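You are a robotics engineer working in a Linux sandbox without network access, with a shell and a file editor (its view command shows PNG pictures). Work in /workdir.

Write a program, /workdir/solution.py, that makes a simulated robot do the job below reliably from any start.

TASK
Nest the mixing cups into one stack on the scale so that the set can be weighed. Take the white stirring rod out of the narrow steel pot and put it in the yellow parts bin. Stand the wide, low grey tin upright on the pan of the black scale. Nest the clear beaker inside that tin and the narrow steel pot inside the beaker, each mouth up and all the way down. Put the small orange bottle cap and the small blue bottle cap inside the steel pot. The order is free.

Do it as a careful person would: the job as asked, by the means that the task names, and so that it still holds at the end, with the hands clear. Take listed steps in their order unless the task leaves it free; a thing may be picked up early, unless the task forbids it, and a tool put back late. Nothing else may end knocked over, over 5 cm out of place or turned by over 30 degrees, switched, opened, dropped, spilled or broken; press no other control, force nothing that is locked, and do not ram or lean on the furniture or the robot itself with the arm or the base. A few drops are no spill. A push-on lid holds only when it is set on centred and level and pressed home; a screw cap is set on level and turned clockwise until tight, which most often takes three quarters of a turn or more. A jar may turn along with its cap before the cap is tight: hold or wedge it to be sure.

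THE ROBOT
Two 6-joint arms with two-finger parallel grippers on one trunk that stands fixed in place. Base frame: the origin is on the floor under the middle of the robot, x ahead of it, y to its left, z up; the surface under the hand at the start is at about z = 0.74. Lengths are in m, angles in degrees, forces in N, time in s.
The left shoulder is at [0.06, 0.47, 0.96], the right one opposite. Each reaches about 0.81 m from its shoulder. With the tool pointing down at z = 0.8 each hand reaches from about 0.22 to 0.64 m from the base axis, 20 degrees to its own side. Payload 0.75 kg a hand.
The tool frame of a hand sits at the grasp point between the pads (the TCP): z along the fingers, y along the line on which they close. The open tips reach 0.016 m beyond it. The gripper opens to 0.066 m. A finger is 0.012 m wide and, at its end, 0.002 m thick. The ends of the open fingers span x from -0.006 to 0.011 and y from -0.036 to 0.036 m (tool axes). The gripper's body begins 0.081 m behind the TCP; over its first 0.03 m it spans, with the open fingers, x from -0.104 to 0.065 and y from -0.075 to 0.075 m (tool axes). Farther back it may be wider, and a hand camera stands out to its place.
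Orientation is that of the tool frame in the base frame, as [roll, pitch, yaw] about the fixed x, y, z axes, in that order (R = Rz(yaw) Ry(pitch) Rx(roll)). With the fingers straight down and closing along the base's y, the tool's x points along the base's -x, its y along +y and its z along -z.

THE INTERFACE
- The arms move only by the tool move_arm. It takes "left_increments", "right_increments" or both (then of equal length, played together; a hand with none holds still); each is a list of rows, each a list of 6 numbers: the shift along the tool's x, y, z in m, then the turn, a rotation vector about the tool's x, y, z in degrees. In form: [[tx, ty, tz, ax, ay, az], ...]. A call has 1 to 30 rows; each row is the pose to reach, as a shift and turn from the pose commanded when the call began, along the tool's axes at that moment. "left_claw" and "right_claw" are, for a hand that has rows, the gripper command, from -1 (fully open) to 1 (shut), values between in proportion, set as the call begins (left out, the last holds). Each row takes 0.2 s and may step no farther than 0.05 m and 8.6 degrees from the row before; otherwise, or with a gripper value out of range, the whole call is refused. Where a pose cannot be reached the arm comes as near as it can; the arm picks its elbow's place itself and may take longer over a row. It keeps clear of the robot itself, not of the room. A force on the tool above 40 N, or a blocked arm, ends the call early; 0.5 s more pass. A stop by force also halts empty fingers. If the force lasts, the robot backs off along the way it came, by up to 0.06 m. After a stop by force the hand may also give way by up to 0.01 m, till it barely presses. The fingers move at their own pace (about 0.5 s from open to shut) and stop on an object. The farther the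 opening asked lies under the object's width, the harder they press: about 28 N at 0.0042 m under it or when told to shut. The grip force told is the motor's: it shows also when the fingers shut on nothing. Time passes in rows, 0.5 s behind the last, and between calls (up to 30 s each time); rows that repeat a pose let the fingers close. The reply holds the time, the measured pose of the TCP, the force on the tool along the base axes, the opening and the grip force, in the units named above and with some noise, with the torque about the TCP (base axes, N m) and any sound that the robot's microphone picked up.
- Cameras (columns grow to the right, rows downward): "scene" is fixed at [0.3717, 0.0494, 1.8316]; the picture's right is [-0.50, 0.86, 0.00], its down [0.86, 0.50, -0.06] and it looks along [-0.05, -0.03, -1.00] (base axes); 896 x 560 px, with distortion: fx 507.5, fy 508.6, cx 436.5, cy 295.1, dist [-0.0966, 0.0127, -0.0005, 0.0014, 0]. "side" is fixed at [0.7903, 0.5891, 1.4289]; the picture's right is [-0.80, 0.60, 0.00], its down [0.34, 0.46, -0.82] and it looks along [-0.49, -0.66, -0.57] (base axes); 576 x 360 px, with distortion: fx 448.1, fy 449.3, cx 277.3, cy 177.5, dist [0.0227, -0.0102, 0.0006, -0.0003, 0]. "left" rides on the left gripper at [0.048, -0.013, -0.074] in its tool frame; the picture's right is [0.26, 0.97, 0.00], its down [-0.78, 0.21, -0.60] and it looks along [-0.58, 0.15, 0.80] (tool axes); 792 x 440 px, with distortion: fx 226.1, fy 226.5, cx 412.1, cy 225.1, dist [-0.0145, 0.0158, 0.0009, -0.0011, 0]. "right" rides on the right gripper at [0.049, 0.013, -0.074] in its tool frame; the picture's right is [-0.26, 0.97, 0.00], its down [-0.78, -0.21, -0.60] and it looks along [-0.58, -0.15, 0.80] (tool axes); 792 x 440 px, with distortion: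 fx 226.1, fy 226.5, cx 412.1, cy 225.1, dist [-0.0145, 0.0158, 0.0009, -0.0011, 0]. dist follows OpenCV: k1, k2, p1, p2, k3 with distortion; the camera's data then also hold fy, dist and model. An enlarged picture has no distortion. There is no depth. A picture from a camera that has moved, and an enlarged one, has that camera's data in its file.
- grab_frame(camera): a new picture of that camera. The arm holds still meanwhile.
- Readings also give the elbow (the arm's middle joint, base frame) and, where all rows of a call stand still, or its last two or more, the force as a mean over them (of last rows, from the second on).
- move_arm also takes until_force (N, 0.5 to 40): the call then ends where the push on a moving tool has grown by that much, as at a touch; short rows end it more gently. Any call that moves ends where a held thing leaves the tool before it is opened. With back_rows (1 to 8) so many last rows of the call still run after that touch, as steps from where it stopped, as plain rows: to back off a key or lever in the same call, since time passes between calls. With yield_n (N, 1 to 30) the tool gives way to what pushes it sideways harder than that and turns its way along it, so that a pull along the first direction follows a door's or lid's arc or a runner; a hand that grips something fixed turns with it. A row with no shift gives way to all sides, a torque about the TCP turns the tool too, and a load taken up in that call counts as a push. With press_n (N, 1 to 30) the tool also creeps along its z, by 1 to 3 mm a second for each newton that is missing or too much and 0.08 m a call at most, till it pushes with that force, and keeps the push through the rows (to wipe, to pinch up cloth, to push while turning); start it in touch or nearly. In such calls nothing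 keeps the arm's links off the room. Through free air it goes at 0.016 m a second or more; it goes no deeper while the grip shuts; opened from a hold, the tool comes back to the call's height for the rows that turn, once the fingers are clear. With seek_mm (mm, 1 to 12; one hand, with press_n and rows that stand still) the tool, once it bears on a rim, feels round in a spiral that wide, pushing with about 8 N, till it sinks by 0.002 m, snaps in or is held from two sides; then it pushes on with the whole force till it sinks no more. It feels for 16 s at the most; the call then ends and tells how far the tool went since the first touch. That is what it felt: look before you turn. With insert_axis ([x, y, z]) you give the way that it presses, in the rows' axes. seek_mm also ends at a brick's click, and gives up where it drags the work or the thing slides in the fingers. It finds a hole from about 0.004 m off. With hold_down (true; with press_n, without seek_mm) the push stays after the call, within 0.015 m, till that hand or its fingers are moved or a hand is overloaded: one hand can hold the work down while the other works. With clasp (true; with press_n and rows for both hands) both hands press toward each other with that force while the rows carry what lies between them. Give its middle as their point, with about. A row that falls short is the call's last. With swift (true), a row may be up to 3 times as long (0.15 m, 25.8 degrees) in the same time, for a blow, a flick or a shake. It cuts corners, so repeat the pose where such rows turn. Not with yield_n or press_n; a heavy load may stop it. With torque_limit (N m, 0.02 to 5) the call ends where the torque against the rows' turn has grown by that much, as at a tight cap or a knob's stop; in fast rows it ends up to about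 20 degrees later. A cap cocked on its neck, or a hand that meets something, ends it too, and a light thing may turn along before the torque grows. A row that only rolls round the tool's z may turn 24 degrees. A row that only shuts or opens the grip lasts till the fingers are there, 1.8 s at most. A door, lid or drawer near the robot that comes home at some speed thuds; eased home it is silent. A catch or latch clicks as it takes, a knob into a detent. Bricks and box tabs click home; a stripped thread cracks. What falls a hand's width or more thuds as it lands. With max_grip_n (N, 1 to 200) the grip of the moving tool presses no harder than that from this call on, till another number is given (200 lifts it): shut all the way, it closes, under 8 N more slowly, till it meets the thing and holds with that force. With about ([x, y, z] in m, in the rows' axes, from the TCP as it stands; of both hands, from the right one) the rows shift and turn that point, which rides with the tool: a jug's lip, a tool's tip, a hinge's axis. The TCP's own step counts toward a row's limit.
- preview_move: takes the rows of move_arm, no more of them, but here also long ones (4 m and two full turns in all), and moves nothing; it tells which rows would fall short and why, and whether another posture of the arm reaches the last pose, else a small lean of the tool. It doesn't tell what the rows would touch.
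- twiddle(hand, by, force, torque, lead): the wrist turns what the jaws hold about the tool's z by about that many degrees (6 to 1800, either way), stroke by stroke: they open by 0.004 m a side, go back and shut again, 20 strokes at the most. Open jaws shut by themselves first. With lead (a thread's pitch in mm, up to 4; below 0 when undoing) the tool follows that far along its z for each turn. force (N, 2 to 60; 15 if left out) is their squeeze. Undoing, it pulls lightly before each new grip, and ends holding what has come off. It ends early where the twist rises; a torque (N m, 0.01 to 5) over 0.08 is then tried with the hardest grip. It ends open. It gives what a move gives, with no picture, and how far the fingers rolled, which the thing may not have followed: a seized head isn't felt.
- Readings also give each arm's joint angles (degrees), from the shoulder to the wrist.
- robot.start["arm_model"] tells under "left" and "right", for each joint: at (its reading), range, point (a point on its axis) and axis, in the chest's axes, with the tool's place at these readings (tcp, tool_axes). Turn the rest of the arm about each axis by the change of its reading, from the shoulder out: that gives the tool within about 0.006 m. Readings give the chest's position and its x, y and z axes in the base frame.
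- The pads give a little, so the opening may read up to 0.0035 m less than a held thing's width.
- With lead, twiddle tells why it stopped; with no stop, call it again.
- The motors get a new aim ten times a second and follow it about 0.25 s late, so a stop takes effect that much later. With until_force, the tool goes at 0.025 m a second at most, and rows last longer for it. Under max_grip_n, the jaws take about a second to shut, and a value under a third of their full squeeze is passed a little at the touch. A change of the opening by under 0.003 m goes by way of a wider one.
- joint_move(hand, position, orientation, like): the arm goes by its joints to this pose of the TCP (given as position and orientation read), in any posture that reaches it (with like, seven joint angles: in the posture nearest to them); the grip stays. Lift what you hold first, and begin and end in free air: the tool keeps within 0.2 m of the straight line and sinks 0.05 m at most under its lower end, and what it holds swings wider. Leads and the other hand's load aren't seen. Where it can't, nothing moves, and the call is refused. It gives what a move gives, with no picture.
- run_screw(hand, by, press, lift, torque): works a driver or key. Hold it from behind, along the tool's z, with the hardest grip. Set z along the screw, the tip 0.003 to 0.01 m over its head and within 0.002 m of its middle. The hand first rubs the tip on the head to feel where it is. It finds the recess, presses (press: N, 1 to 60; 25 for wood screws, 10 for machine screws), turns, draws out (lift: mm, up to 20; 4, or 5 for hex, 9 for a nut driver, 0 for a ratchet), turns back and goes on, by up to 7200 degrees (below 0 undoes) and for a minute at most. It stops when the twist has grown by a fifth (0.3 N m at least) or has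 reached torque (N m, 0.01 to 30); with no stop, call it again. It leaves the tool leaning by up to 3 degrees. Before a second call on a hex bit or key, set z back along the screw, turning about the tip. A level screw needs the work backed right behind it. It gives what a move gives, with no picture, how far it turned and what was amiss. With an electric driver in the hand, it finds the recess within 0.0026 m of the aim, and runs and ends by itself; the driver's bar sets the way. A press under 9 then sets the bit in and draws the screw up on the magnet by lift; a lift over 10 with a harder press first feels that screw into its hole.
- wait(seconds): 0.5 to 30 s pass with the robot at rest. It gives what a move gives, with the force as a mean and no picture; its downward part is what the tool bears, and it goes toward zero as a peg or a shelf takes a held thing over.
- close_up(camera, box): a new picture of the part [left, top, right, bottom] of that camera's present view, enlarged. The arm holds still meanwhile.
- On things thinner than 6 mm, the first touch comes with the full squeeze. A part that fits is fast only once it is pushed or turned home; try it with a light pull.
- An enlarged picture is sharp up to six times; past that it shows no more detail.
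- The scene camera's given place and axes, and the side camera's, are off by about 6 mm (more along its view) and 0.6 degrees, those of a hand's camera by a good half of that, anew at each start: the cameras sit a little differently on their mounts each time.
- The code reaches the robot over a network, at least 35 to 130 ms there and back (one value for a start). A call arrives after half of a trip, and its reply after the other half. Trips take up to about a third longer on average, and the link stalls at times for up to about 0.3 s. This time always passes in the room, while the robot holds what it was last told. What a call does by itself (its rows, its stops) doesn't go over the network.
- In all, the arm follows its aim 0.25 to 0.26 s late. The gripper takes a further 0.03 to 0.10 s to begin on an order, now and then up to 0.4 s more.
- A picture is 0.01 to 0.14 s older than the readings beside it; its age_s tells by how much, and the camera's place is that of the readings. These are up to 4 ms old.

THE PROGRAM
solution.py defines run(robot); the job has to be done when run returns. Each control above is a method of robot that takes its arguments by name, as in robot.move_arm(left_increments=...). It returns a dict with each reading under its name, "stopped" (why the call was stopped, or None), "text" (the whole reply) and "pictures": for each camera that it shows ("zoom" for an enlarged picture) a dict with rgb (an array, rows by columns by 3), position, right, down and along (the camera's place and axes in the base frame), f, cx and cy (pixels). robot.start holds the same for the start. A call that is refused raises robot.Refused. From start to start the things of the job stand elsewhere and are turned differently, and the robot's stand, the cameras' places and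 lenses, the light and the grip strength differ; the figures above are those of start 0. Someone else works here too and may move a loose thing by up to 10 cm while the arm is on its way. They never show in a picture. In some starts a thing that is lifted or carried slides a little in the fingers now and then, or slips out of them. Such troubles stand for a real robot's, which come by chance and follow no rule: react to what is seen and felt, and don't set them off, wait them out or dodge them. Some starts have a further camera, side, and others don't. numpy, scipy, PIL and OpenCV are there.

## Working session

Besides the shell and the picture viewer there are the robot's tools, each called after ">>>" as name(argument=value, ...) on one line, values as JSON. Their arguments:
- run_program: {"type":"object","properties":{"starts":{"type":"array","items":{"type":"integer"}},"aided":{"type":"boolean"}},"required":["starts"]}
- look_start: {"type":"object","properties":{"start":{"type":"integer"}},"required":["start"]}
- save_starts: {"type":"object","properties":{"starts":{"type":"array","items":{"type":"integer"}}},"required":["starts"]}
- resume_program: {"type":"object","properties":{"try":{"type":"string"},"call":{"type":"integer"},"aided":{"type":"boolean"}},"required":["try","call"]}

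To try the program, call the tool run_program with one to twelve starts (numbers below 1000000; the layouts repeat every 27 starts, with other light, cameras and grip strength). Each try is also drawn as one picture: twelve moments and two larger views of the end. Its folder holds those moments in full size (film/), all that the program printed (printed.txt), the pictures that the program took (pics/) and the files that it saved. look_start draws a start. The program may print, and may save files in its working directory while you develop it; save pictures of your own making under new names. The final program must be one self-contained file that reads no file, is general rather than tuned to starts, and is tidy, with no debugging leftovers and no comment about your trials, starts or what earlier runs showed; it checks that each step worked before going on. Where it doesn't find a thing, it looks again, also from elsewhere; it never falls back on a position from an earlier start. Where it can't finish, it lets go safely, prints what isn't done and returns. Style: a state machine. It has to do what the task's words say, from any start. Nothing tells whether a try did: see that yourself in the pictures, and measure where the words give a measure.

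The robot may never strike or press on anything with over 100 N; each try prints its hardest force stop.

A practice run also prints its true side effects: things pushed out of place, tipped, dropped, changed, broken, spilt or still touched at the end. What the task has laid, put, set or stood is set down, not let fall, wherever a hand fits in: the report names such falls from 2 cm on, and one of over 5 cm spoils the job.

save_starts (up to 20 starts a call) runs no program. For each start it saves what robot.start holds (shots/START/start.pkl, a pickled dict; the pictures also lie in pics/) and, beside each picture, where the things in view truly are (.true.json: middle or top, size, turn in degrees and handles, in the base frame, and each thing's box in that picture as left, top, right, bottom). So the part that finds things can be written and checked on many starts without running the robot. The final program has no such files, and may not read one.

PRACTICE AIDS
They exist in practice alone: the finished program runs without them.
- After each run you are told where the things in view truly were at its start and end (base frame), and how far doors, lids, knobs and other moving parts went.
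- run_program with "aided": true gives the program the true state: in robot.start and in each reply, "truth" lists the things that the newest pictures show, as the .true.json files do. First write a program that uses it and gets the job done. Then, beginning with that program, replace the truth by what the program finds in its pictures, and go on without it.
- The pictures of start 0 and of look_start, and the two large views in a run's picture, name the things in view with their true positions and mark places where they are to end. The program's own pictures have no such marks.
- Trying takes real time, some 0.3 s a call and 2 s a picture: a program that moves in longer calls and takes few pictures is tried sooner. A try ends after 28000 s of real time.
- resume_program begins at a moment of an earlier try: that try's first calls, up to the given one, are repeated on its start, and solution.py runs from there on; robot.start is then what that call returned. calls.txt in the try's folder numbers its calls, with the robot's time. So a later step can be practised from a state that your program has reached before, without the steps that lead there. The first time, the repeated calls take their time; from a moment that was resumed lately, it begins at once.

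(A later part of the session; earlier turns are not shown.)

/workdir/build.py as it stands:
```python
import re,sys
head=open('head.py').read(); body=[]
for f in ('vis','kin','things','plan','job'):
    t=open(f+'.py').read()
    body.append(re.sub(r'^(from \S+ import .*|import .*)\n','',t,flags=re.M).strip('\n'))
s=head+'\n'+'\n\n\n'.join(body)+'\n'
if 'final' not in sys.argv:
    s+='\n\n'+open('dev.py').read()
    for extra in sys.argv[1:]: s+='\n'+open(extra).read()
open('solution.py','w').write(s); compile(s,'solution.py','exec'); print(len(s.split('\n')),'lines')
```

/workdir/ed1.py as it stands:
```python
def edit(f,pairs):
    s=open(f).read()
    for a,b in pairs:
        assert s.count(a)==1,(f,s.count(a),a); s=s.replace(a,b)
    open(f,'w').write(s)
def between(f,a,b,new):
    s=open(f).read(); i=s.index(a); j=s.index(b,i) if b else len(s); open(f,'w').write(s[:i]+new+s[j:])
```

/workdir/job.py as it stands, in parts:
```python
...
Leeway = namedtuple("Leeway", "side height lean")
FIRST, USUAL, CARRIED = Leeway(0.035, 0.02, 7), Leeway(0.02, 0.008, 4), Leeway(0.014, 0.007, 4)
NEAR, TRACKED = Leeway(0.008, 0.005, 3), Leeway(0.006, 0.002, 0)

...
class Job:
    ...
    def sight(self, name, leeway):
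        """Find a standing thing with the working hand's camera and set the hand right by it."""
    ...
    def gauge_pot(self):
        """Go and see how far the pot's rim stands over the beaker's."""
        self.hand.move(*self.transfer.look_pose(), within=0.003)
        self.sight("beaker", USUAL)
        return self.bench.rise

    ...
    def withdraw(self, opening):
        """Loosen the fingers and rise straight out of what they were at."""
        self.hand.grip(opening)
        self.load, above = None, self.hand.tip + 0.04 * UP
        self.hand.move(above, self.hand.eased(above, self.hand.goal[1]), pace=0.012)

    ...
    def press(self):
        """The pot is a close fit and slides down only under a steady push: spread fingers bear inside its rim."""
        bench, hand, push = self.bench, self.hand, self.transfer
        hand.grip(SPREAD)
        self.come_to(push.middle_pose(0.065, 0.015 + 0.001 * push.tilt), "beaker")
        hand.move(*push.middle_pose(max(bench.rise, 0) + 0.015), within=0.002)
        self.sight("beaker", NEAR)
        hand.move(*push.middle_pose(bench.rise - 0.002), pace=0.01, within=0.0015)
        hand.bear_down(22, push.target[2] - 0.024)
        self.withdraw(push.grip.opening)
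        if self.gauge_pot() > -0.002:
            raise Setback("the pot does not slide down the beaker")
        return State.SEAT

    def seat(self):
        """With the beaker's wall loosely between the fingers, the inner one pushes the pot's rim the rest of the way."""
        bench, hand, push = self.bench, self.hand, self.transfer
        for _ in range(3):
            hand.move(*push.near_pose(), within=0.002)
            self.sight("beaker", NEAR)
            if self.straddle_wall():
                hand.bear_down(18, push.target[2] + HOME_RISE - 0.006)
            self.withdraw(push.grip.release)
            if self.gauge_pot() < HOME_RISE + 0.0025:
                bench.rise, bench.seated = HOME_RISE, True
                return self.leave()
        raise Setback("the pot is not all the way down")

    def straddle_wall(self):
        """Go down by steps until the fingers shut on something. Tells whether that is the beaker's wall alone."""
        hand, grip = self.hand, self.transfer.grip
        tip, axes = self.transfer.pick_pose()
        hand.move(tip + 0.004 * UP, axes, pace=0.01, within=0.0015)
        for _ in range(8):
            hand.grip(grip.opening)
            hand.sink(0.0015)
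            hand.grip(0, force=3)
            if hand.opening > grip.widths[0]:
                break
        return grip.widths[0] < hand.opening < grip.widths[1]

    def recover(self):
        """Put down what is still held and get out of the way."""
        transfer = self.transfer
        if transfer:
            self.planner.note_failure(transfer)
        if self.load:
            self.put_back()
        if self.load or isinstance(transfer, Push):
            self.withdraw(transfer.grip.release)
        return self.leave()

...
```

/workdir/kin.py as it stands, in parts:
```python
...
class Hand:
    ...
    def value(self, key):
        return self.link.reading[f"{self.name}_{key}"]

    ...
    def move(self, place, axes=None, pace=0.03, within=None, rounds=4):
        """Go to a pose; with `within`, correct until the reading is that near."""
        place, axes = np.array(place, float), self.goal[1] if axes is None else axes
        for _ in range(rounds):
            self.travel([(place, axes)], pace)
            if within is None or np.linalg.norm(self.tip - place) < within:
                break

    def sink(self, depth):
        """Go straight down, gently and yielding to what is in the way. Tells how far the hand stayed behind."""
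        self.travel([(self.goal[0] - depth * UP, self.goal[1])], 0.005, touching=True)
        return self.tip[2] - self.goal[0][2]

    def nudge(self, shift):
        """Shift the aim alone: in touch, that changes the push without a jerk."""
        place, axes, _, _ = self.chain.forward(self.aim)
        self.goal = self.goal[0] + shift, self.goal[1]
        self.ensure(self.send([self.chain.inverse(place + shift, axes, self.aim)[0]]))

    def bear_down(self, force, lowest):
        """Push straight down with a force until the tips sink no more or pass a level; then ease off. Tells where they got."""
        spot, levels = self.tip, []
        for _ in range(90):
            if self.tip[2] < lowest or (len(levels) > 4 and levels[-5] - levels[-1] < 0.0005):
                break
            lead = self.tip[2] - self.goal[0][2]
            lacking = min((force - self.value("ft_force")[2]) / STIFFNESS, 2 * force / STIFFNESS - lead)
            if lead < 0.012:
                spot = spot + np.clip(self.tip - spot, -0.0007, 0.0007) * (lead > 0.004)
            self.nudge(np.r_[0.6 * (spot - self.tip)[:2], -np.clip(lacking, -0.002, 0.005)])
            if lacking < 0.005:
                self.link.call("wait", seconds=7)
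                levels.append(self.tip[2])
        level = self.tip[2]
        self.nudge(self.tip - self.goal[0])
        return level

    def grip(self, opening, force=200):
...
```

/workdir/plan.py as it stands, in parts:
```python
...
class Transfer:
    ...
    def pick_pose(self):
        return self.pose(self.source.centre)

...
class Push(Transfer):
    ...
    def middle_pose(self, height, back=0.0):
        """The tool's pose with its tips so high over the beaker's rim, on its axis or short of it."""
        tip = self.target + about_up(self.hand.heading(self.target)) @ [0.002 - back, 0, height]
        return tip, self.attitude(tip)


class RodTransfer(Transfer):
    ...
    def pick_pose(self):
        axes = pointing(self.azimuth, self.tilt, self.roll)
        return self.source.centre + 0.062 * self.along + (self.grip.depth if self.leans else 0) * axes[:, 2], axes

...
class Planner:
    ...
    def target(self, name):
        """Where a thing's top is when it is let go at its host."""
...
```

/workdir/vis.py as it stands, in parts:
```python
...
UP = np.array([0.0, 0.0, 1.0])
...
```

```bash
cd /workdir && cat runs/033_start111/printed.txt | cut -c1-150 | head -60
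```

```text
begin t 468.7 w 0.0203 Fg 0.0 tip [403.2  28.6 834. ] F [0.3, -1.0, 4.2]
   truth [0.376, 0.0, 0.787] 170.0 0 [0.374, 0.0, 0.788]
shut t 471.4 w 0.0035 Fg 5.5 tip [402.8  29.3 831.8] F [-0.8, -0.8, 3.6]
   wait t 472.5 w 0.0035 Fg 5.2 tip [402.8  29.3 831.8] F [1.0, -0.5, 5.5]
   wait t 473.6 w 0.0035 Fg 5.2 tip [402.9  29.3 831.8] F [0.2, 0.0, 4.5]
   wait t 476.1 w 0.0035 Fg 5.2 tip [402.9  29.2 831.8] F [0.3, 0.0, 4.9]
open t 477.4 w 0.0203 Fg 0.0 tip [402.4  29.9 831.5] F [-6.7, 8.5, 1.5]
shut t 479.9 w 0.0038 Fg 5.3 tip [402.4  29.9 831.2] F [0.0, 0.5, 4.3]
   wait t 481.0 w 0.0038 Fg 4.8 tip [402.4  29.9 831.2] F [0.0, 0.5, 3.2]
   wait t 482.1 w 0.0038 Fg 5.7 tip [402.4  29.9 831.2] F [-0.8, 0.5, 3.9]
   wait t 484.7 w 0.0038 Fg 4.8 tip [402.5  29.9 831.2] F [-0.8, 0.0, 3.3]
open t 485.9 w 0.0197 Fg 0.1 tip [402.2  29.8 831. ] F [1.2, -2.3, 3.1]
shut t 487.7 w 0.0041 Fg 2.9 tip [402.6  30.1 831. ] F [-0.6, 0.8, 3.4]
   wait t 488.8 w 0.0041 Fg 3.4 tip [402.6  30.1 831. ] F [0.2, 0.3, 4.2]
   wait t 489.9 w 0.0041 Fg 3.0 tip [402.6  30.1 831. ] F [-0.5, 0.0, 3.3]
   wait t 492.5 w 0.0041 Fg 2.8 tip [402.7  30.  831. ] F [-0.5, 1.4, 3.8]
open t 493.5 w 0.0081 Fg 0.0 tip [403.   30.3 831. ] F [0.4, -0.9, 4.4]
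shut t 494.7 w 0.0035 Fg 11.3 tip [402.1  29.7 831. ] F [-2.7, 2.6, 4.0]
   wait t 495.8 w 0.0035 Fg 10.2 tip [402.   29.7 831. ] F [-2.1, 2.5, 2.4]
   wait t 496.9 w 0.0035 Fg 10.4 tip [402.   29.6 831. ] F [-2.2, 2.1, 3.7]
   wait t 499.5 w 0.0035 Fg 10.8 tip [402.   29.5 831. ] F [-2.1, 1.9, 3.2]
open t 500.7 w 0.0070 Fg 0.0 tip [402.2  29.5 831. ] F [2.8, -3.9, 3.6]
   truth [0.376, 0.001, 0.787] 168.0 0 [0.374, 0.001, 0.789]
pos 0.0036 t 503.0 w 0.0041 Fg 0.3 tip [402.4  29.1 831. ] F [-0.5, -0.2, 3.1]
   wait t 504.6 w 0.0041 Fg 0.0 tip [402.4  29.  831. ] F [0.0, 0.8, 3.0]
pos 0.0032 t 506.6 w 0.0038 Fg 4.4 tip [402.6  29.  831.1] F [-0.7, 1.2, 3.3]
   wait t 508.2 w 0.0038 Fg 4.9 tip [402.6  29.1 831.1] F [-1.1, 0.6, 3.0]
pos 0.0028 t 510.8 w 0.0038 Fg 0.7 tip [403.6  29.8 831.2] F [1.9, -3.7, 0.5]
   wait t 512.4 w 0.0026 Fg 32.6 tip [403.9  30.1 831.4] F [0.9, -0.3, 0.1]
pos 0.0024 t 515.2 w 0.0035 Fg 1.6 tip [403.8  30.  831.4] F [1.8, -2.6, 0.0]
   wait t 516.8 w 0.0026 Fg 33.3 tip [404.4  30.4 831.5] F [-1.5, 1.8, 0.0]
pos t 519.8 w 0.0038 Fg 0.1 tip [404.2  30.5 831.6] F [-5.3, 6.4, -1.1]
   truth [0.38, 0.003, 0.787] 171.0 0 [0.378, 0.003, 0.789]
push t 526.7 w 0.0038 Fg 0.1 tip [405.4  29.5 831.4] F [1.3, -2.1, 4.5]
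push t 533.5 w 0.0038 Fg 0.4 tip [406.6  28.1 831.1] F [1.4, -2.0, 6.8]
push t 540.8 w 0.0032 Fg 0.0 tip [408.   27.3 830.9] F [4.1, -3.3, 8.0]
   truth [0.383, 0.0, 0.787] 173.0 0 [0.381, 0.0, 0.789]
push t 547.7 w 0.0032 Fg 0.0 tip [409.   26.3 830.5] F [1.7, -2.8, 12.1]
push t 554.5 w 0.0032 Fg 0.1 tip [410.   25.3 829.8] F [3.4, -4.3, 15.9]
push t 561.3 w 0.0032 Fg 0.2 tip [410.4  25.  829.4] F [0.5, 0.1, 16.6]
   truth [0.384, -0.003, 0.787] 172.0 0 [0.383, -0.002, 0.788]
push t 568.2 w 0.0032 Fg 0.2 tip [410.6  24.4 828.8] F [1.4, -2.0, 17.3]
push t 575.0 w 0.0032 Fg 0.5 tip [410.7  24.1 828.3] F [0.0, -0.3, 17.2]
push t 581.8 w 0.0035 Fg 0.2 tip [410.9  23.7 828. ] F [-1.3, 2.7, 16.8]
   truth [0.385, -0.004, 0.788] 172.0 0 [0.383, -0.003, 0.787]
push t 588.7 w 0.0035 Fg 0.6 tip [411.4  23.4 827.5] F [2.6, -3.3, 19.5]
push t 595.5 w 0.0035 Fg 1.2 tip [411.4  23.2 827.5] F [-2.5, 5.0, 15.6]
push t 602.3 w 0.0026 Fg 33.1 tip [408.2  19.  826.8] F [0.9, -3.9, 20.8]
   truth [0.378, -0.011, 0.788] 173.0 1 [0.377, -0.01, 0.786]
push t 609.7 w 0.0162 Fg 2.0 tip [408.6  19.6 827.2] F [-1.8, 2.9, 14.2]
push t 617.0 w 0.0041 Fg 10.1 tip [409.1  17.5 826.4] F [3.2, -4.1, 20.7]
push t 624.6 w 0.0041 Fg 1.2 tip [411.4  19.7 826. ] F [5.3, -7.4, 18.4]
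   truth [0.381, -0.009, 0.79] 173.0 6 [0.379, -0.009, 0.787]
Traceback (most recent call last):
  File "solution.py", line 1915, in run
    exec('\n'.join(extra), dict(globals(), job=job)); job.run()
```

```bash
cd /workdir && python - <<'E'
from ed1 import *
between('job.py','    def straddle_wall','    def recover','''    def straddle_wall(self):
        """Step down or up until the fingers shut on the beaker's wall alone, lightly enough to slide along it."""
        hand, grip = self.hand, self.transfer.grip
        tip, axes = self.transfer.pick_pose()
        hand.move(tip + 0.0035 * UP, axes, pace=0.01, within=0.0015)
        for _ in range(14):
            hand.grip(0, force=3)
            too_high, too_deep = hand.opening < grip.widths[0], hand.opening > grip.widths[1]
            if not too_high and not too_deep and hand.value("gripper_force") < 5.2:
                return True
            hand.grip(grip.opening)
            if too_high or too_deep:
                hand.sink(0.0015 if too_high else -0.002)
        return False

''')
between('job.py','        hand.move(*push.middle_pose(max(bench.rise','        if self.gauge_pot() > -0.002','''        if bench.rise > -0.003:
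            hand.move(*push.middle_pose(max(bench.rise, 0) + 0.015), within=0.002)
            self.sight("beaker", NEAR)
            hand.move(*push.middle_pose(bench.rise - 0.002), pace=0.01, within=0.0015)
            hand.bear_down(22, push.target[2] - 0.024)
        self.withdraw(push.grip.opening)
''')
edit('job.py',[('hand.bear_down(18,','hand.bear_down(20,'),
 ('NEAR, TRACKED = Leeway(0.008, 0.005, 3), Leeway(0.006, 0.002, 0)','GAUGED, NEAR, TRACKED = Leeway(0.02, 0.005, 4), Leeway(0.008, 0.005, 3), Leeway(0.006, 0.002, 0)'),
 ('        self.sight("beaker", USUAL)\n','        self.sight("beaker", GAUGED)\n')])
edit('kin.py',[('''            if lead < 0.012:
                spot = spot + np.clip(self.tip - spot, -0.0007, 0.0007) * (lead > 0.004)
''','''            if 0.004 < lead < 0.012:
                spot = spot + np.clip(self.tip - spot, -0.0007, 0.0007)
'''),
('''        """Push straight down with a force until the tips sink no more or pass a level; then ease off. Tells where they got."""
''','''        """Push down with a force until the tips sink no more or pass a level; then ease off.

        The tips may settle sideways as the push sets in, and are steered to stay over that spot from then on.
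        """
'''),
('''        level = self.tip[2]
        self.nudge(self.tip - self.goal[0])
        return level
''','''        self.nudge(self.tip - self.goal[0])
''')])
E
python build.py
```

```text
1938 lines
```

>>> run_program(starts=[135,150,152,157,160,137,141,142,145,149,153,156])

```text
start 135: the program ran to its end; ended at 676 s after 319 calls; force stops 0; side effects: none; picture: runs/034_start135/film.png
truly, at the start (base frame, m): stirring rod middle [0.319, 0.101, 0.816], turned -90.0 degrees; repair kit bin middle [0.458, 0.24, 0.802], turned -1.0 degrees; scrap tin middle [0.326, -0.236, 0.77], turned -1.0 degrees; bench scale pan top [0.487, -0.07, 0.758], turned -90.0 degrees; lab beaker middle [0.52, -0.26, 0.787], turned -4.0 degrees; stirrer pot middle [0.319, 0.12, 0.78], turned -90.0 degrees; lid middle [0.299, 0.0, 0.748], turned -90.0 degrees; lid middle [0.299, -0.13, 0.748], turned -90.0 degrees; bench scale tare button middle [0.383, -0.125, 0.759], slid to -0.0 (shut 0.0, open 0.002); bench scale middle [0.469, -0.07, 0.749], turned -90.0 degrees; bore gauge middle [0.649, -0.25, 0.91], turned -90.0 degrees; stator middle [0.5, -0.55, 0.907], turned 95.0 degrees
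truly, at the end (base frame, m): stirring rod middle [0.458, 0.236, 0.75], turned -92.0 degrees; repair kit bin middle [0.458, 0.24, 0.802], turned -1.0 degrees; scrap tin middle [0.49, -0.067, 0.788], turned -3.0 degrees; bench scale pan top [0.487, -0.07, 0.758], turned -90.0 degrees; lab beaker middle [0.49, -0.066, 0.809], turned 11.0 degrees; stirrer pot middle [0.492, -0.065, 0.807], turned -105.0 degrees; lid middle [0.492, -0.062, 0.795], turned -97.0 degrees; lid middle [0.489, -0.062, 0.779], turned -93.0 degrees; stator middle [0.5, -0.55, 0.907], turned 95.0 degrees; pad of route cards middle [0.37, 0.5, 0.745], turned -90.0 degrees; bench scale tare button middle [0.383, -0.125, 0.759], slid to -0.0 (shut 0.0, open 0.002); sponge middle [0.4, 0.65, 0.756]
truly, parts that move: bench scale tare button slides from 0 (shut) to 2 (open) mm: -0 at the start, -0 to -0 on the way, -0 at the end; air valve turns from 0 (shut) to 90 (open) degrees: 90 at the start, 90 to 90 on the way, 90 at the end; earthing finger slides from 0 (shut) to 12 (open) mm: 6 at the start, 6 to 6 on the way, 6 at the end
Done: the cups are nested on the scale.

start 150: the program ran to its end; ended at 775 s after 431 calls; force stops 3, the hardest at 40 N; side effects: none; picture: runs/034_start150/film.png
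truly, at the start (base frame, m): stirring rod middle [0.305, 0.101, 0.816], turned -90.0 degrees; repair kit bin middle [0.445, 0.264, 0.802], turned 85.0 degrees; scrap tin middle [0.396, -0.23, 0.77], turned -149.0 degrees; bench scale pan top [0.473, -0.07, 0.758], turned -90.0 degrees; lab beaker middle [0.516, -0.374, 0.787], turned 174.0 degrees; stirrer pot middle [0.305, 0.12, 0.78], turned -90.0 degrees; lid middle [0.285, 0.0, 0.748], turned -90.0 degrees; lid middle [0.285, -0.13, 0.748], turned -90.0 degrees; bench scale tare button middle [0.369, -0.125, 0.759], slid to -0.0 (shut 0.0, open 0.002); bench scale middle [0.455, -0.07, 0.749], turned -90.0 degrees; bore gauge middle [0.635, -0.25, 0.91], turned -90.0 degrees; stator middle [0.5, -0.55, 0.907], turned 95.0 degrees; barcode scanner middle [0.645, 0.22, 0.836], turned 90.0 degrees
truly, at the end (base frame, m): stirring rod middle [0.455, 0.257, 0.75], turned -5.0 degrees; repair kit bin middle [0.445, 0.264, 0.802], turned 85.0 degrees; scrap tin middle [0.473, -0.069, 0.788], turned -133.0 degrees; bench scale pan top [0.473, -0.07, 0.758], turned -90.0 degrees; lab beaker middle [0.477, -0.069, 0.809], turned -151.0 degrees; stirrer pot middle [0.475, -0.069, 0.829], turned -111.0 degrees; lid middle [0.471, -0.066, 0.817], turned -102.0 degrees; lid middle [0.474, -0.07, 0.801], turned -99.0 degrees; stator middle [0.5, -0.55, 0.907], turned 95.0 degrees; pad of route cards middle [0.37, 0.5, 0.745], turned -90.0 degrees; bench scale tare button middle [0.369, -0.125, 0.759], slid to -0.0 (shut 0.0, open 0.002); sponge middle [0.4, 0.65, 0.756]
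truly, parts that move: bench scale tare button slides from 0 (shut) to 2 (open) mm: -0 at the start, -0 to -0 on the way, -0 at the end; barcode scanner trigger turns from 0 (shut) to 12 (open) degrees: -0 at the start, -0 to -0 on the way, -0 at the end; air valve turns from 0 (shut) to 90 (open) degrees: 90 at the start, 90 to 90 on the way, 90 at the end; earthing finger slides from 0 (shut) to 12 (open) mm: 6 at the start, 6 to 6 on the way, 6 at the end
lower: the pot sticks in the beaker
press: the right arm stopped: stopped in row 3 (right hand): the force on the tool passed its limit at 40 N (the readings are from after the stop); the commanded pose is now the measured one
press: the right arm stopped: stopped in row 4 (right hand): the force on the tool passed its limit at 40 N (the readings are from after the stop); the commanded pose is now the measured one
press: the pot does not slide down the beaker
press: the right arm stopped: stopped in row 3 (right hand): the force on the tool passed its limit at 40 N (the readings are from after the stop); the commanded pose is now the measured one
press: the pot does not slide down the beaker
press: the pot does not slide down the beaker
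Not done: the pot is not in or on the beaker.

start 152: the program ran to its end; ended at 682 s after 376 calls; force stops 0; side effects: stirring rod was let fall 2 cm into its place; picture: runs/034_start152/film.png
truly, at the start (base frame, m): stirring rod middle [0.356, 0.101, 0.816], turned -90.0 degrees; repair kit bin middle [0.478, 0.272, 0.802], turned -104.0 degrees; scrap tin middle [0.398, -0.292, 0.77], turned 5.0 degrees; bench scale pan top [0.524, -0.07, 0.758], turned -90.0 degrees; lab beaker middle [0.517, -0.228, 0.787], turned 34.0 degrees; stirrer pot middle [0.356, 0.12, 0.78], turned -90.0 degrees; lid middle [0.336, 0.0, 0.748], turned -90.0 degrees; lid middle [0.336, -0.13, 0.748], turned -90.0 degrees; bench scale tare button middle [0.42, -0.125, 0.759], slid to -0.0 (shut 0.0, open 0.002); bench scale middle [0.506, -0.07, 0.749], turned -90.0 degrees; stator middle [0.55, -0.55, 0.907], turned 95.0 degrees; bore gauge middle [0.686, -0.25, 0.91], turned -90.0 degrees; barcode scanner middle [0.696, 0.22, 0.836], turned 90.0 degrees; barcode scanner trigger middle [0.73, 0.22, 0.865], turned to -0.0 degrees (shut 0.0, open 12.0)
truly, at the end (base frame, m): stirring rod middle [0.468, 0.273, 0.75], turned 160.0 degrees; repair kit bin middle [0.478, 0.272, 0.802], turned -104.0 degrees; scrap tin middle [0.528, -0.07, 0.788], turned 19.0 degrees; bench scale pan top [0.524, -0.07, 0.758], turned -90.0 degrees; lab beaker middle [0.528, -0.072, 0.809], turned 66.0 degrees; stirrer pot middle [0.529, -0.07, 0.807], turned -101.0 degrees; lid middle [0.532, -0.072, 0.795], turned -94.0 degrees; lid middle [0.532, -0.068, 0.779], turned -86.0 degrees; stator middle [0.55, -0.55, 0.907], turned 95.0 degrees; pad of route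 cards middle [0.42, 0.5, 0.745], turned -90.0 degrees
truly, parts that move: bench scale tare button slides from 0 (shut) to 2 (open) mm: -0 at the start, -0 to -0 on the way, -0 at the end; barcode scanner trigger turns from 0 (shut) to 12 (open) degrees: -0 at the start, -0 to -0 on the way, -0 at the end; air valve turns from 0 (shut) to 90 (open) degrees: 90 at the start, 90 to 90 on the way, 90 at the end; index button slides from 0 (shut) to 4 (open) mm: -0 at the start, -0 to -0 on the way, -0 at the end; earthing finger slides from 0 (shut) to 12 (open) mm: 6 at the start, 6 to 6 on the way, 6 at the end
Done: the cups are nested on the scale.

start 157: the program ran to its end; ended at 708 s after 364 calls; force stops 0; side effects: none; picture: runs/034_start157/film.png
truly, at the start (base frame, m): stirring rod middle [0.339, 0.101, 0.816], turned -90.0 degrees; repair kit bin middle [0.517, 0.219, 0.802], turned 3.0 degrees; scrap tin middle [0.378, -0.294, 0.77], turned 2.0 degrees; bench scale pan top [0.507, -0.07, 0.758], turned -90.0 degrees; lab beaker middle [0.519, -0.308, 0.787], turned -139.0 degrees; stirrer pot middle [0.339, 0.12, 0.78], turned -90.0 degrees; lid middle [0.319, 0.0, 0.748], turned -90.0 degrees; lid middle [0.319, -0.13, 0.748], turned -90.0 degrees; stator middle [0.45, -0.55, 0.907], turned 95.0 degrees; bench scale tare button middle [0.403, -0.125, 0.759], slid to -0.0 (shut 0.0, open 0.002); bore gauge middle [0.669, -0.25, 0.91], turned -90.0 degrees; earthing finger middle [0.571, -0.55, 0.809], slid to 0.006 (shut 0.0, open 0.012); bench scale middle [0.489, -0.07, 0.749], turned -90.0 degrees; earth lead middle [0.706, -0.419, 0.75]
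truly, at the end (base frame, m): stirring rod middle [0.514, 0.224, 0.75], turned -88.0 degrees; repair kit bin middle [0.515, 0.219, 0.802], turned 2.0 degrees; scrap tin middle [0.505, -0.069, 0.788], turned 5.0 degrees; bench scale pan top [0.507, -0.07, 0.758], turned -90.0 degrees; lab beaker middle [0.506, -0.066, 0.809], turned -113.0 degrees; stirrer pot middle [0.505, -0.067, 0.807], turned -101.0 degrees; lid middle [0.505, -0.079, 0.79], turned -126.0 degrees; lid middle [0.501, -0.06, 0.779], turned -81.0 degrees; stator middle [0.45, -0.55, 0.907], turned 95.0 degrees; pad of route cards middle [0.32, 0.5, 0.745], turned -90.0 degrees; index button middle [0.545, 0.565, 0.818], slid to -0.0 (shut 0.0, open 0.004); sponge middle [0.35, 0.65, 0.756]; bench scale tare button middle [0.403, -0.125, 0.759], slid to -0.0 (shut 0.0, open 0.002); earthing finger middle [0.571, -0.55, 0.809], slid to 0.006 (shut 0.0, open 0.012)
truly, parts that move: bench scale tare button slides from 0 (shut) to 2 (open) mm: -0 at the start, -0 to -0 on the way, -0 at the end; earthing finger slides from 0 (shut) to 12 (open) mm: 6 at the start, 6 to 6 on the way, 6 at the end; air valve turns from 0 (shut) to 90 (open) degrees: 90 at the start, 90 to 90 on the way, 90 at the end; index button slides from 0 (shut) to 4 (open) mm: -0 at the start, -0 to -0 on the way, -0 at the end
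approach: the tin is not where it was seen
Done: the cups are nested on the scale.

start 160: the program ran to its end; ended at 639 s after 330 calls; force stops 0; side effects: none; picture: runs/034_start160/film.png
truly, at the start (base frame, m): stirring rod middle [0.305, 0.101, 0.816], turned -90.0 degrees; repair kit bin middle [0.435, 0.201, 0.802], turned 0.0 degrees; scrap tin middle [0.312, -0.336, 0.77], turned 64.0 degrees; bench scale pan top [0.473, -0.07, 0.758], turned -90.0 degrees; lab beaker middle [0.44, -0.266, 0.787], turned 36.0 degrees; stirrer pot middle [0.305, 0.12, 0.78], turned -90.0 degrees; lid middle [0.285, 0.0, 0.748], turned -90.0 degrees; lid middle [0.285, -0.13, 0.748], turned -90.0 degrees; bench scale tare button middle [0.369, -0.125, 0.759], slid to -0.0 (shut 0.0, open 0.002); bench scale middle [0.455, -0.07, 0.749], turned -90.0 degrees; bore gauge middle [0.635, -0.25, 0.91], turned -90.0 degrees; stator middle [0.5, -0.55, 0.907], turned 95.0 degrees; barcode scanner middle [0.645, 0.22, 0.836], turned 90.0 degrees
truly, at the end (base frame, m): stirring rod middle [0.432, 0.211, 0.75], turned -88.0 degrees; repair kit bin middle [0.435, 0.201, 0.802], turned 0.0 degrees; scrap tin middle [0.473, -0.073, 0.788], turned 72.0 degrees; bench scale pan top [0.473, -0.07, 0.758], turned -90.0 degrees; lab beaker middle [0.472, -0.073, 0.809], turned 61.0 degrees; stirrer pot middle [0.473, -0.071, 0.806], turned -106.0 degrees; lid middle [0.469, -0.074, 0.794], turned -92.0 degrees; lid middle [0.469, -0.071, 0.778], turned -93.0 degrees; stator middle [0.5, -0.55, 0.907], turned 95.0 degrees; pad of route cards middle [0.37, 0.5, 0.745], turned -90.0 degrees; bench scale tare button middle [0.369, -0.125, 0.759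], slid to -0.0 (shut 0.0, open 0.002); sponge middle [0.4, 0.65, 0.756]
truly, parts that move: bench scale tare button slides from 0 (shut) to 2 (open) mm: -0 at the start, -0 to -0 on the way, -0 at the end; barcode scanner trigger turns from 0 (shut) to 12 (open) degrees: -0 at the start, -0 to -0 on the way, -0 at the end; air valve turns from 0 (shut) to 90 (open) degrees: 90 at the start, 90 to 90 on the way, 90 at the end; earthing finger slides from 0 (shut) to 12 (open) mm: 6 at the start, 6 to 6 on the way, 6 at the end
Done: the cups are nested on the scale.

start 137: the program ran to its end; ended at 596 s after 333 calls; force stops 0; side effects: none; picture: runs/034_start137/film.png
truly, at the start (base frame, m): stirring rod middle [0.35, 0.14, 0.816], turned -90.0 degrees; repair kit bin middle [0.502, 0.235, 0.802], turned -17.0 degrees; scrap tin middle [0.459, -0.296, 0.77], turned 137.0 degrees; bench scale pan top [0.518, -0.031, 0.758], turned -90.0 degrees; lab beaker middle [0.537, -0.182, 0.787], turned -4.0 degrees; stirrer pot middle [0.35, 0.159, 0.78], turned -90.0 degrees; lid middle [0.33, 0.039, 0.748], turned -90.0 degrees; lid middle [0.33, -0.091, 0.748], turned -90.0 degrees; bench scale tare button middle [0.414, -0.086, 0.759], slid to -0.0 (shut 0.0, open 0.002); bench scale middle [0.5, -0.031, 0.749], turned -90.0 degrees; bore gauge middle [0.68, -0.211, 0.91], turned -90.0 degrees
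truly, at the end (base frame, m): stirring rod middle [0.497, 0.239, 0.75], turned -103.0 degrees; repair kit bin middle [0.502, 0.235, 0.802], turned -17.0 degrees; scrap tin middle [0.506, -0.029, 0.788], turned 156.0 degrees; bench scale pan top [0.518, -0.031, 0.758], turned -90.0 degrees; lab beaker middle [0.505, -0.029, 0.809], turned -11.0 degrees; stirrer pot middle [0.507, -0.03, 0.806], turned -127.0 degrees; lid middle [0.509, -0.031, 0.794], turned -122.0 degrees; lid middle [0.508, -0.03, 0.778], turned -113.0 degrees; stator middle [0.5, -0.55, 0.907], turned 95.0 degrees; pad of route cards middle [0.37, 0.5, 0.745], turned -90.0 degrees; sponge middle [0.4, 0.65, 0.756]
truly, parts that move: bench scale tare button slides from 0 (shut) to 2 (open) mm: -0 at the start, -0 to -0 on the way, -0 at the end; barcode scanner trigger turns from 0 (shut) to 12 (open) degrees: -0 at the start, -0 to -0 on the way, -0 at the end; air valve turns from 0 (shut) to 90 (open) degrees: 90 at the start, 90 to 90 on the way, 90 at the end; earthing finger slides from 0 (shut) to 12 (open) mm: 6 at the start, 6 to 6 on the way, 6 at the end
approach: the beaker is not where it was seen
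Done: the cups are nested on the scale.

start 141: the program ran to its end; ended at 692 s after 356 calls; force stops 0; side effects: none; picture: runs/034_start141/film.png
truly, at the start (base frame, m): stirring rod middle [0.35, 0.13, 0.816], turned -90.0 degrees; repair kit bin middle [0.54, 0.209, 0.802], turned 0.0 degrees; scrap tin middle [0.327, -0.202, 0.77], turned -19.0 degrees; bench scale pan top [0.518, -0.041, 0.758], turned -90.0 degrees; lab beaker middle [0.495, -0.348, 0.787], turned 148.0 degrees; stirrer pot middle [0.35, 0.149, 0.78], turned -90.0 degrees; lid middle [0.33, 0.029, 0.748], turned -90.0 degrees; lid middle [0.33, -0.101, 0.748], turned -90.0 degrees; bench scale tare button middle [0.414, -0.096, 0.759], slid to -0.0 (shut 0.0, open 0.002); stator middle [0.5, -0.55, 0.907], turned 95.0 degrees; bench scale middle [0.5, -0.041, 0.749], turned -90.0 degrees; bore gauge middle [0.68, -0.221, 0.91], turned -90.0 degrees
truly, at the end (base frame, m): stirring rod middle [0.541, 0.209, 0.75], turned -91.0 degrees; repair kit bin middle [0.54, 0.209, 0.802], turned 0.0 degrees; scrap tin middle [0.505, -0.04, 0.788], turned -22.0 degrees; bench scale pan top [0.518, -0.041, 0.758], turned -90.0 degrees; lab beaker middle [0.507, -0.037, 0.809], turned -167.0 degrees; stirrer pot middle [0.505, -0.037, 0.806], turned -103.0 degrees; lid middle [0.499, -0.033, 0.794], turned -81.0 degrees; lid middle [0.508, -0.036, 0.778], turned -79.0 degrees; stator middle [0.5, -0.55, 0.907], turned 95.0 degrees; pad of route cards middle [0.37, 0.5, 0.745], turned -90.0 degrees; sponge middle [0.4, 0.65, 0.756]
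truly, parts that move: bench scale tare button slides from 0 (shut) to 2 (open) mm: -0 at the start, -0 to -0 on the way, -0 at the end; barcode scanner trigger turns from 0 (shut) to 12 (open) degrees: -0 at the start, -0 to -0 on the way, -0 at the end; air valve turns from 0 (shut) to 90 (open) degrees: 90 at the start, 90 to 90 on the way, 90 at the end; index button slides from 0 (shut) to 4 (open) mm: -0 at the start, -0 to -0 on the way, -0 at the end; earthing finger slides from 0 (shut) to 12 (open) mm: 6 at the start, 6 to 6 on the way, 6 at the end
Done: the cups are nested on the scale.

start 142: the program ran to its end; ended at 698 s after 382 calls; force stops 0; side effects: none; picture: runs/034_start142/film.png
truly, at the start (base frame, m): stirring rod middle [0.35, 0.192, 0.816], turned -90.0 degrees; repair kit bin middle [0.502, 0.262, 0.802], turned -7.0 degrees; scrap tin middle [0.386, -0.187, 0.77], turned -58.0 degrees; bench scale pan top [0.518, 0.021, 0.758], turned -90.0 degrees; lab beaker middle [0.533, -0.153, 0.787], turned 56.0 degrees; stirrer pot middle [0.35, 0.211, 0.78], turned -90.0 degrees; lid middle [0.33, 0.091, 0.748], turned -90.0 degrees; lid middle [0.33, -0.039, 0.748], turned -90.0 degrees; bench scale tare button middle [0.414, -0.034, 0.759], slid to -0.0 (shut 0.0, open 0.002); bench scale middle [0.5, 0.021, 0.749], turned -90.0 degrees
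truly, at the end (base frame, m): stirring rod middle [0.508, 0.255, 0.75], turned -101.0 degrees; repair kit bin middle [0.502, 0.262, 0.802], turned -7.0 degrees; scrap tin middle [0.507, 0.02, 0.788], turned -53.0 degrees; bench scale pan top [0.518, 0.021, 0.758], turned -90.0 degrees; lab beaker middle [0.507, 0.016, 0.809], turned 100.0 degrees; stirrer pot middle [0.506, 0.018, 0.806], turned -93.0 degrees; lid middle [0.501, 0.023, 0.794], turned -73.0 degrees; lid middle [0.498, 0.018, 0.778], turned -68.0 degrees; stator middle [0.5, -0.55, 0.907], turned 95.0 degrees; pad of route cards middle [0.37, 0.5, 0.745], turned -90.0 degrees; sponge middle [0.4, 0.65, 0.756]
truly, parts that move: bench scale tare button slides from 0 (shut) to 2 (open) mm: -0 at the start, -0 to -0 on the way, -0 at the end; air valve turns from 0 (shut) to 90 (open) degrees: 90 at the start, 90 to 90 on the way, 90 at the end
Done: the cups are nested on the scale.

start 145: the program ran to its end; ended at 862 s after 460 calls; force stops 0; side effects: none; picture: runs/034_start145/film.png
truly, at the start (base frame, m): stirring rod middle [0.335, 0.151, 0.816], turned -90.0 degrees; repair kit bin middle [0.522, 0.222, 0.802], turned -4.0 degrees; scrap tin middle [0.408, -0.297, 0.77], turned 86.0 degrees; bench scale pan top [0.503, -0.02, 0.758], turned -90.0 degrees; lab beaker middle [0.51, -0.17, 0.787], turned -167.0 degrees; stirrer pot middle [0.335, 0.17, 0.78], turned -90.0 degrees; lid middle [0.315, 0.05, 0.748], turned -90.0 degrees; lid middle [0.315, -0.08, 0.748], turned -90.0 degrees; bench scale tare button middle [0.399, -0.075, 0.759], slid to -0.0 (shut 0.0, open 0.002); bench scale middle [0.485, -0.02, 0.749], turned -90.0 degrees; stator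 middle [0.45, -0.5, 0.907], turned 95.0 degrees; barcode scanner middle [0.675, 0.27, 0.836], turned 90.0 degrees; bore gauge middle [0.665, -0.2, 0.91], turned -90.0 degrees; barcode scanner trigger middle [0.709, 0.27, 0.865], turned to -0.0 degrees (shut 0.0, open 12.0)
truly, at the end (base frame, m): stirring rod middle [0.524, 0.227, 0.75], turned -96.0 degrees; repair kit bin middle [0.522, 0.222, 0.802], turned -5.0 degrees; scrap tin middle [0.488, -0.015, 0.788], turned 104.0 degrees; bench scale pan top [0.503, -0.02, 0.758], turned -90.0 degrees; lab beaker middle [0.488, -0.012, 0.809], turned -139.0 degrees; stirrer pot middle [0.487, -0.013, 0.807], turned -100.0 degrees; lid middle [0.492, -0.007, 0.794], turned -89.0 degrees; lid middle [0.491, -0.008, 0.778], turned -80.0 degrees; stator middle [0.45, -0.5, 0.907], turned 95.0 degrees; pad of route cards middle [0.32, 0.55, 0.745], turned -90.0 degrees; earthing finger middle [0.571, -0.5, 0.809], slid to 0.006 (shut 0.0, open 0.012)
truly, parts that move: bench scale tare button slides from 0 (shut) to 2 (open) mm: -0 at the start, -0 to -0 on the way, -0 at the end; barcode scanner trigger turns from 0 (shut) to 12 (open) degrees: -0 at the start, -0 to -0 on the way, -0 at the end; earthing finger slides from 0 (shut) to 12 (open) mm: 6 at the start, 6 to 6 on the way, 6 at the end; air valve turns from 0 (shut) to 90 (open) degrees: 90 at the start, 90 to 90 on the way, 90 at the end; index button slides from 0 (shut) to 4 (open) mm: -0 at the start, -0 to -0 on the way, -0 at the end
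Done: the cups are nested on the scale.

start 149: the program ran to its end; ended at 614 s after 327 calls; force stops 0; side effects: none; picture: runs/034_start149/film.png
truly, at the start (base frame, m): stirring rod middle [0.35, 0.191, 0.816], turned -90.0 degrees; repair kit bin middle [0.478, 0.244, 0.802], turned 176.0 degrees; scrap tin middle [0.323, -0.225, 0.77], turned -173.0 degrees; bench scale pan top [0.518, 0.02, 0.758], turned -90.0 degrees; lab beaker middle [0.457, -0.225, 0.787], turned 57.0 degrees; stirrer pot middle [0.35, 0.21, 0.78], turned -90.0 degrees; lid middle [0.33, 0.09, 0.748], turned -90.0 degrees; lid middle [0.33, -0.04, 0.748], turned -90.0 degrees; bench scale tare button middle [0.414, -0.035, 0.759], slid to -0.0 (shut 0.0, open 0.002); bench scale middle [0.5, 0.02, 0.749], turned -90.0 degrees; bore gauge middle [0.68, -0.16, 0.91], turned -90.0 degrees
truly, at the end (base frame, m): stirring rod middle [0.486, 0.248, 0.75], turned -102.0 degrees; repair kit bin middle [0.478, 0.244, 0.802], turned 176.0 degrees; scrap tin middle [0.505, 0.023, 0.788], turned -162.0 degrees; bench scale pan top [0.518, 0.02, 0.758], turned -90.0 degrees; lab beaker middle [0.505, 0.019, 0.809], turned 83.0 degrees; stirrer pot middle [0.505, 0.021, 0.806], turned -110.0 degrees; lid middle [0.498, 0.021, 0.794], turned -96.0 degrees; lid middle [0.502, 0.021, 0.778], turned -93.0 degrees; stator middle [0.5, -0.55, 0.907], turned 95.0 degrees; pad of route cards middle [0.37, 0.5, 0.745], turned -90.0 degrees; sponge middle [0.4, 0.65, 0.756]
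truly, parts that move: bench scale tare button slides from 0 (shut) to 2 (open) mm: -0 at the start, -0 to -0 on the way, -0 at the end; barcode scanner trigger turns from 0 (shut) to 12 (open) degrees: -0 at the start, -0 to -0 on the way, -0 at the end; air valve turns from 0 (shut) to 90 (open) degrees: 90 at the start, 90 to 90 on the way, 90 at the end; earthing finger slides from 0 (shut) to 12 (open) mm: 6 at the start, 6 to 6 on the way, 6 at the end
Done: the cups are nested on the scale.

start 153: the program ran to its end; ended at 612 s after 352 calls; force stops 0; side effects: mixing cup tipped; stick pot tipped; picture: runs/034_start153/film.png
truly, at the start (base frame, m): stirring rod middle [0.3, 0.072, 0.816], turned -90.0 degrees; repair kit bin middle [0.49, 0.151, 0.802], turned 0.0 degrees; scrap tin middle [0.33, -0.34, 0.77], turned 75.0 degrees; bench scale pan top [0.468, -0.099, 0.758], turned -90.0 degrees; lab beaker middle [0.473, -0.376, 0.787], turned -72.0 degrees; stirrer pot middle [0.3, 0.091, 0.78], turned -90.0 degrees; lid middle [0.28, -0.029, 0.748], turned -90.0 degrees; lid middle [0.28, -0.159, 0.748], turned -90.0 degrees; bench scale tare button middle [0.364, -0.154, 0.759], slid to -0.0 (shut 0.0, open 0.002); bench scale middle [0.45, -0.099, 0.749], turned -90.0 degrees; barcode scanner middle [0.64, 0.191, 0.836], turned 90.0 degrees; stator middle [0.45, -0.6, 0.907], turned 95.0 degrees
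truly, at the end (base frame, m): stirring rod middle [0.496, 0.159, 0.75], turned -50.0 degrees; repair kit bin middle [0.49, 0.151, 0.802], turned 0.0 degrees; scrap tin middle [0.466, -0.097, 0.788], turned 90.0 degrees; bench scale pan top [0.468, -0.099, 0.758], turned -90.0 degrees; lab beaker middle [0.501, -0.405, 0.774], turned 7.0 degrees; stirrer pot middle [0.502, -0.403, 0.775], turned -106.0 degrees; lid middle [0.504, -0.412, 0.765], turned 7.0 degrees; stator middle [0.45, -0.6, 0.907], turned 95.0 degrees; pad of route cards middle [0.32, 0.45, 0.745], turned -90.0 degrees; sponge middle [0.35, 0.6, 0.756]; index button middle [0.545, 0.515, 0.818], slid to -0.0 (shut 0.0, open 0.004); bench scale tare button middle [0.364, -0.154, 0.759], slid to -0.0 (shut 0.0, open 0.002); call button middle [0.545, 0.592, 0.818], slid to -0.0 (shut 0.0, open 0.004)
truly, parts that move: bench scale tare button slides from 0 (shut) to 2 (open) mm: -0 at the start, -0 to -0 on the way, -0 at the end; index button slides from 0 (shut) to 4 (open) mm: -0 at the start, -0 to -0 on the way, -0 at the end; call button slides from 0 (shut) to 4 (open) mm: -0 at the start, -0 to -0 on the way, -0 at the end; air valve turns from 0 (shut) to 90 (open) degrees: 90 at the start, 90 to 90 on the way, 90 at the end; earthing finger slides from 0 (shut) to 12 (open) mm: 6 at the start, 6 to 6 on the way, 6 at the end; barcode scanner trigger turns from 0 (shut) to 12 (open) degrees: -0 at the start, -0 to -0 on the way, -0 at the end
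seat: the right arm stopped: stopped in row 1 (right hand): the held thing left the tool; the commanded pose is now the measured one
Not done: the beaker is not in or on the tin; the blue cap is not in or on the pot; the orange cap is not in or on the pot; the pot is not in or on the beaker.

start 156: the program ran to its end; ended at 774 s after 400 calls; force stops 0; side effects: none; picture: runs/034_start156/film.png
truly, at the start (base frame, m): stirring rod middle [0.35, 0.176, 0.816], turned -90.0 degrees; repair kit bin middle [0.54, 0.255, 0.802], turned 0.0 degrees; scrap tin middle [0.35, -0.155, 0.77], turned 33.0 degrees; bench scale pan top [0.518, 0.005, 0.758], turned -90.0 degrees; lab beaker middle [0.523, -0.164, 0.787], turned 74.0 degrees; stirrer pot middle [0.35, 0.195, 0.78], turned -90.0 degrees; lid middle [0.33, 0.075, 0.748], turned -90.0 degrees; lid middle [0.33, -0.055, 0.748], turned -90.0 degrees; bench scale tare button middle [0.414, -0.05, 0.759], slid to -0.0 (shut 0.0, open 0.002); bench scale middle [0.5, 0.005, 0.749], turned -90.0 degrees
truly, at the end (base frame, m): stirring rod middle [0.541, 0.259, 0.75], turned -91.0 degrees; repair kit bin middle [0.54, 0.255, 0.802], turned 0.0 degrees; scrap tin middle [0.503, 0.007, 0.788], turned 38.0 degrees; bench scale pan top [0.518, 0.005, 0.758], turned -90.0 degrees; lab beaker middle [0.504, 0.003, 0.809], turned 115.0 degrees; stirrer pot middle [0.503, 0.004, 0.807], turned -104.0 degrees; lid middle [0.503, 0.011, 0.795], turned -88.0 degrees; lid middle [0.503, 0.008, 0.779], turned -82.0 degrees; stator middle [0.5, -0.55, 0.907], turned 95.0 degrees; pad of route cards middle [0.37, 0.5, 0.745], turned -90.0 degrees; sponge middle [0.4, 0.65, 0.756]
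truly, parts that move: bench scale tare button slides from 0 (shut) to 2 (open) mm: -0 at the start, -0 to -0 on the way, -0 at the end; barcode scanner trigger turns from 0 (shut) to 12 (open) degrees: -0 at the start, -0 to -0 on the way, -0 at the end; air valve turns from 0 (shut) to 90 (open) degrees: 90 at the start, 90 to 90 on the way, 90 at the end; index button slides from 0 (shut) to 4 (open) mm: -0 at the start, -0 to -0 on the way, -0 at the end; call button slides from 0 (shut) to 4 (open) mm: -0 at the start, -0 to -0 on the way, -0 at the end
seat: the left arm stopped: stopped in row 3 (left hand): the held thing left the tool; the commanded pose is now the measured one
Done: the cups are nested on the scale.
```

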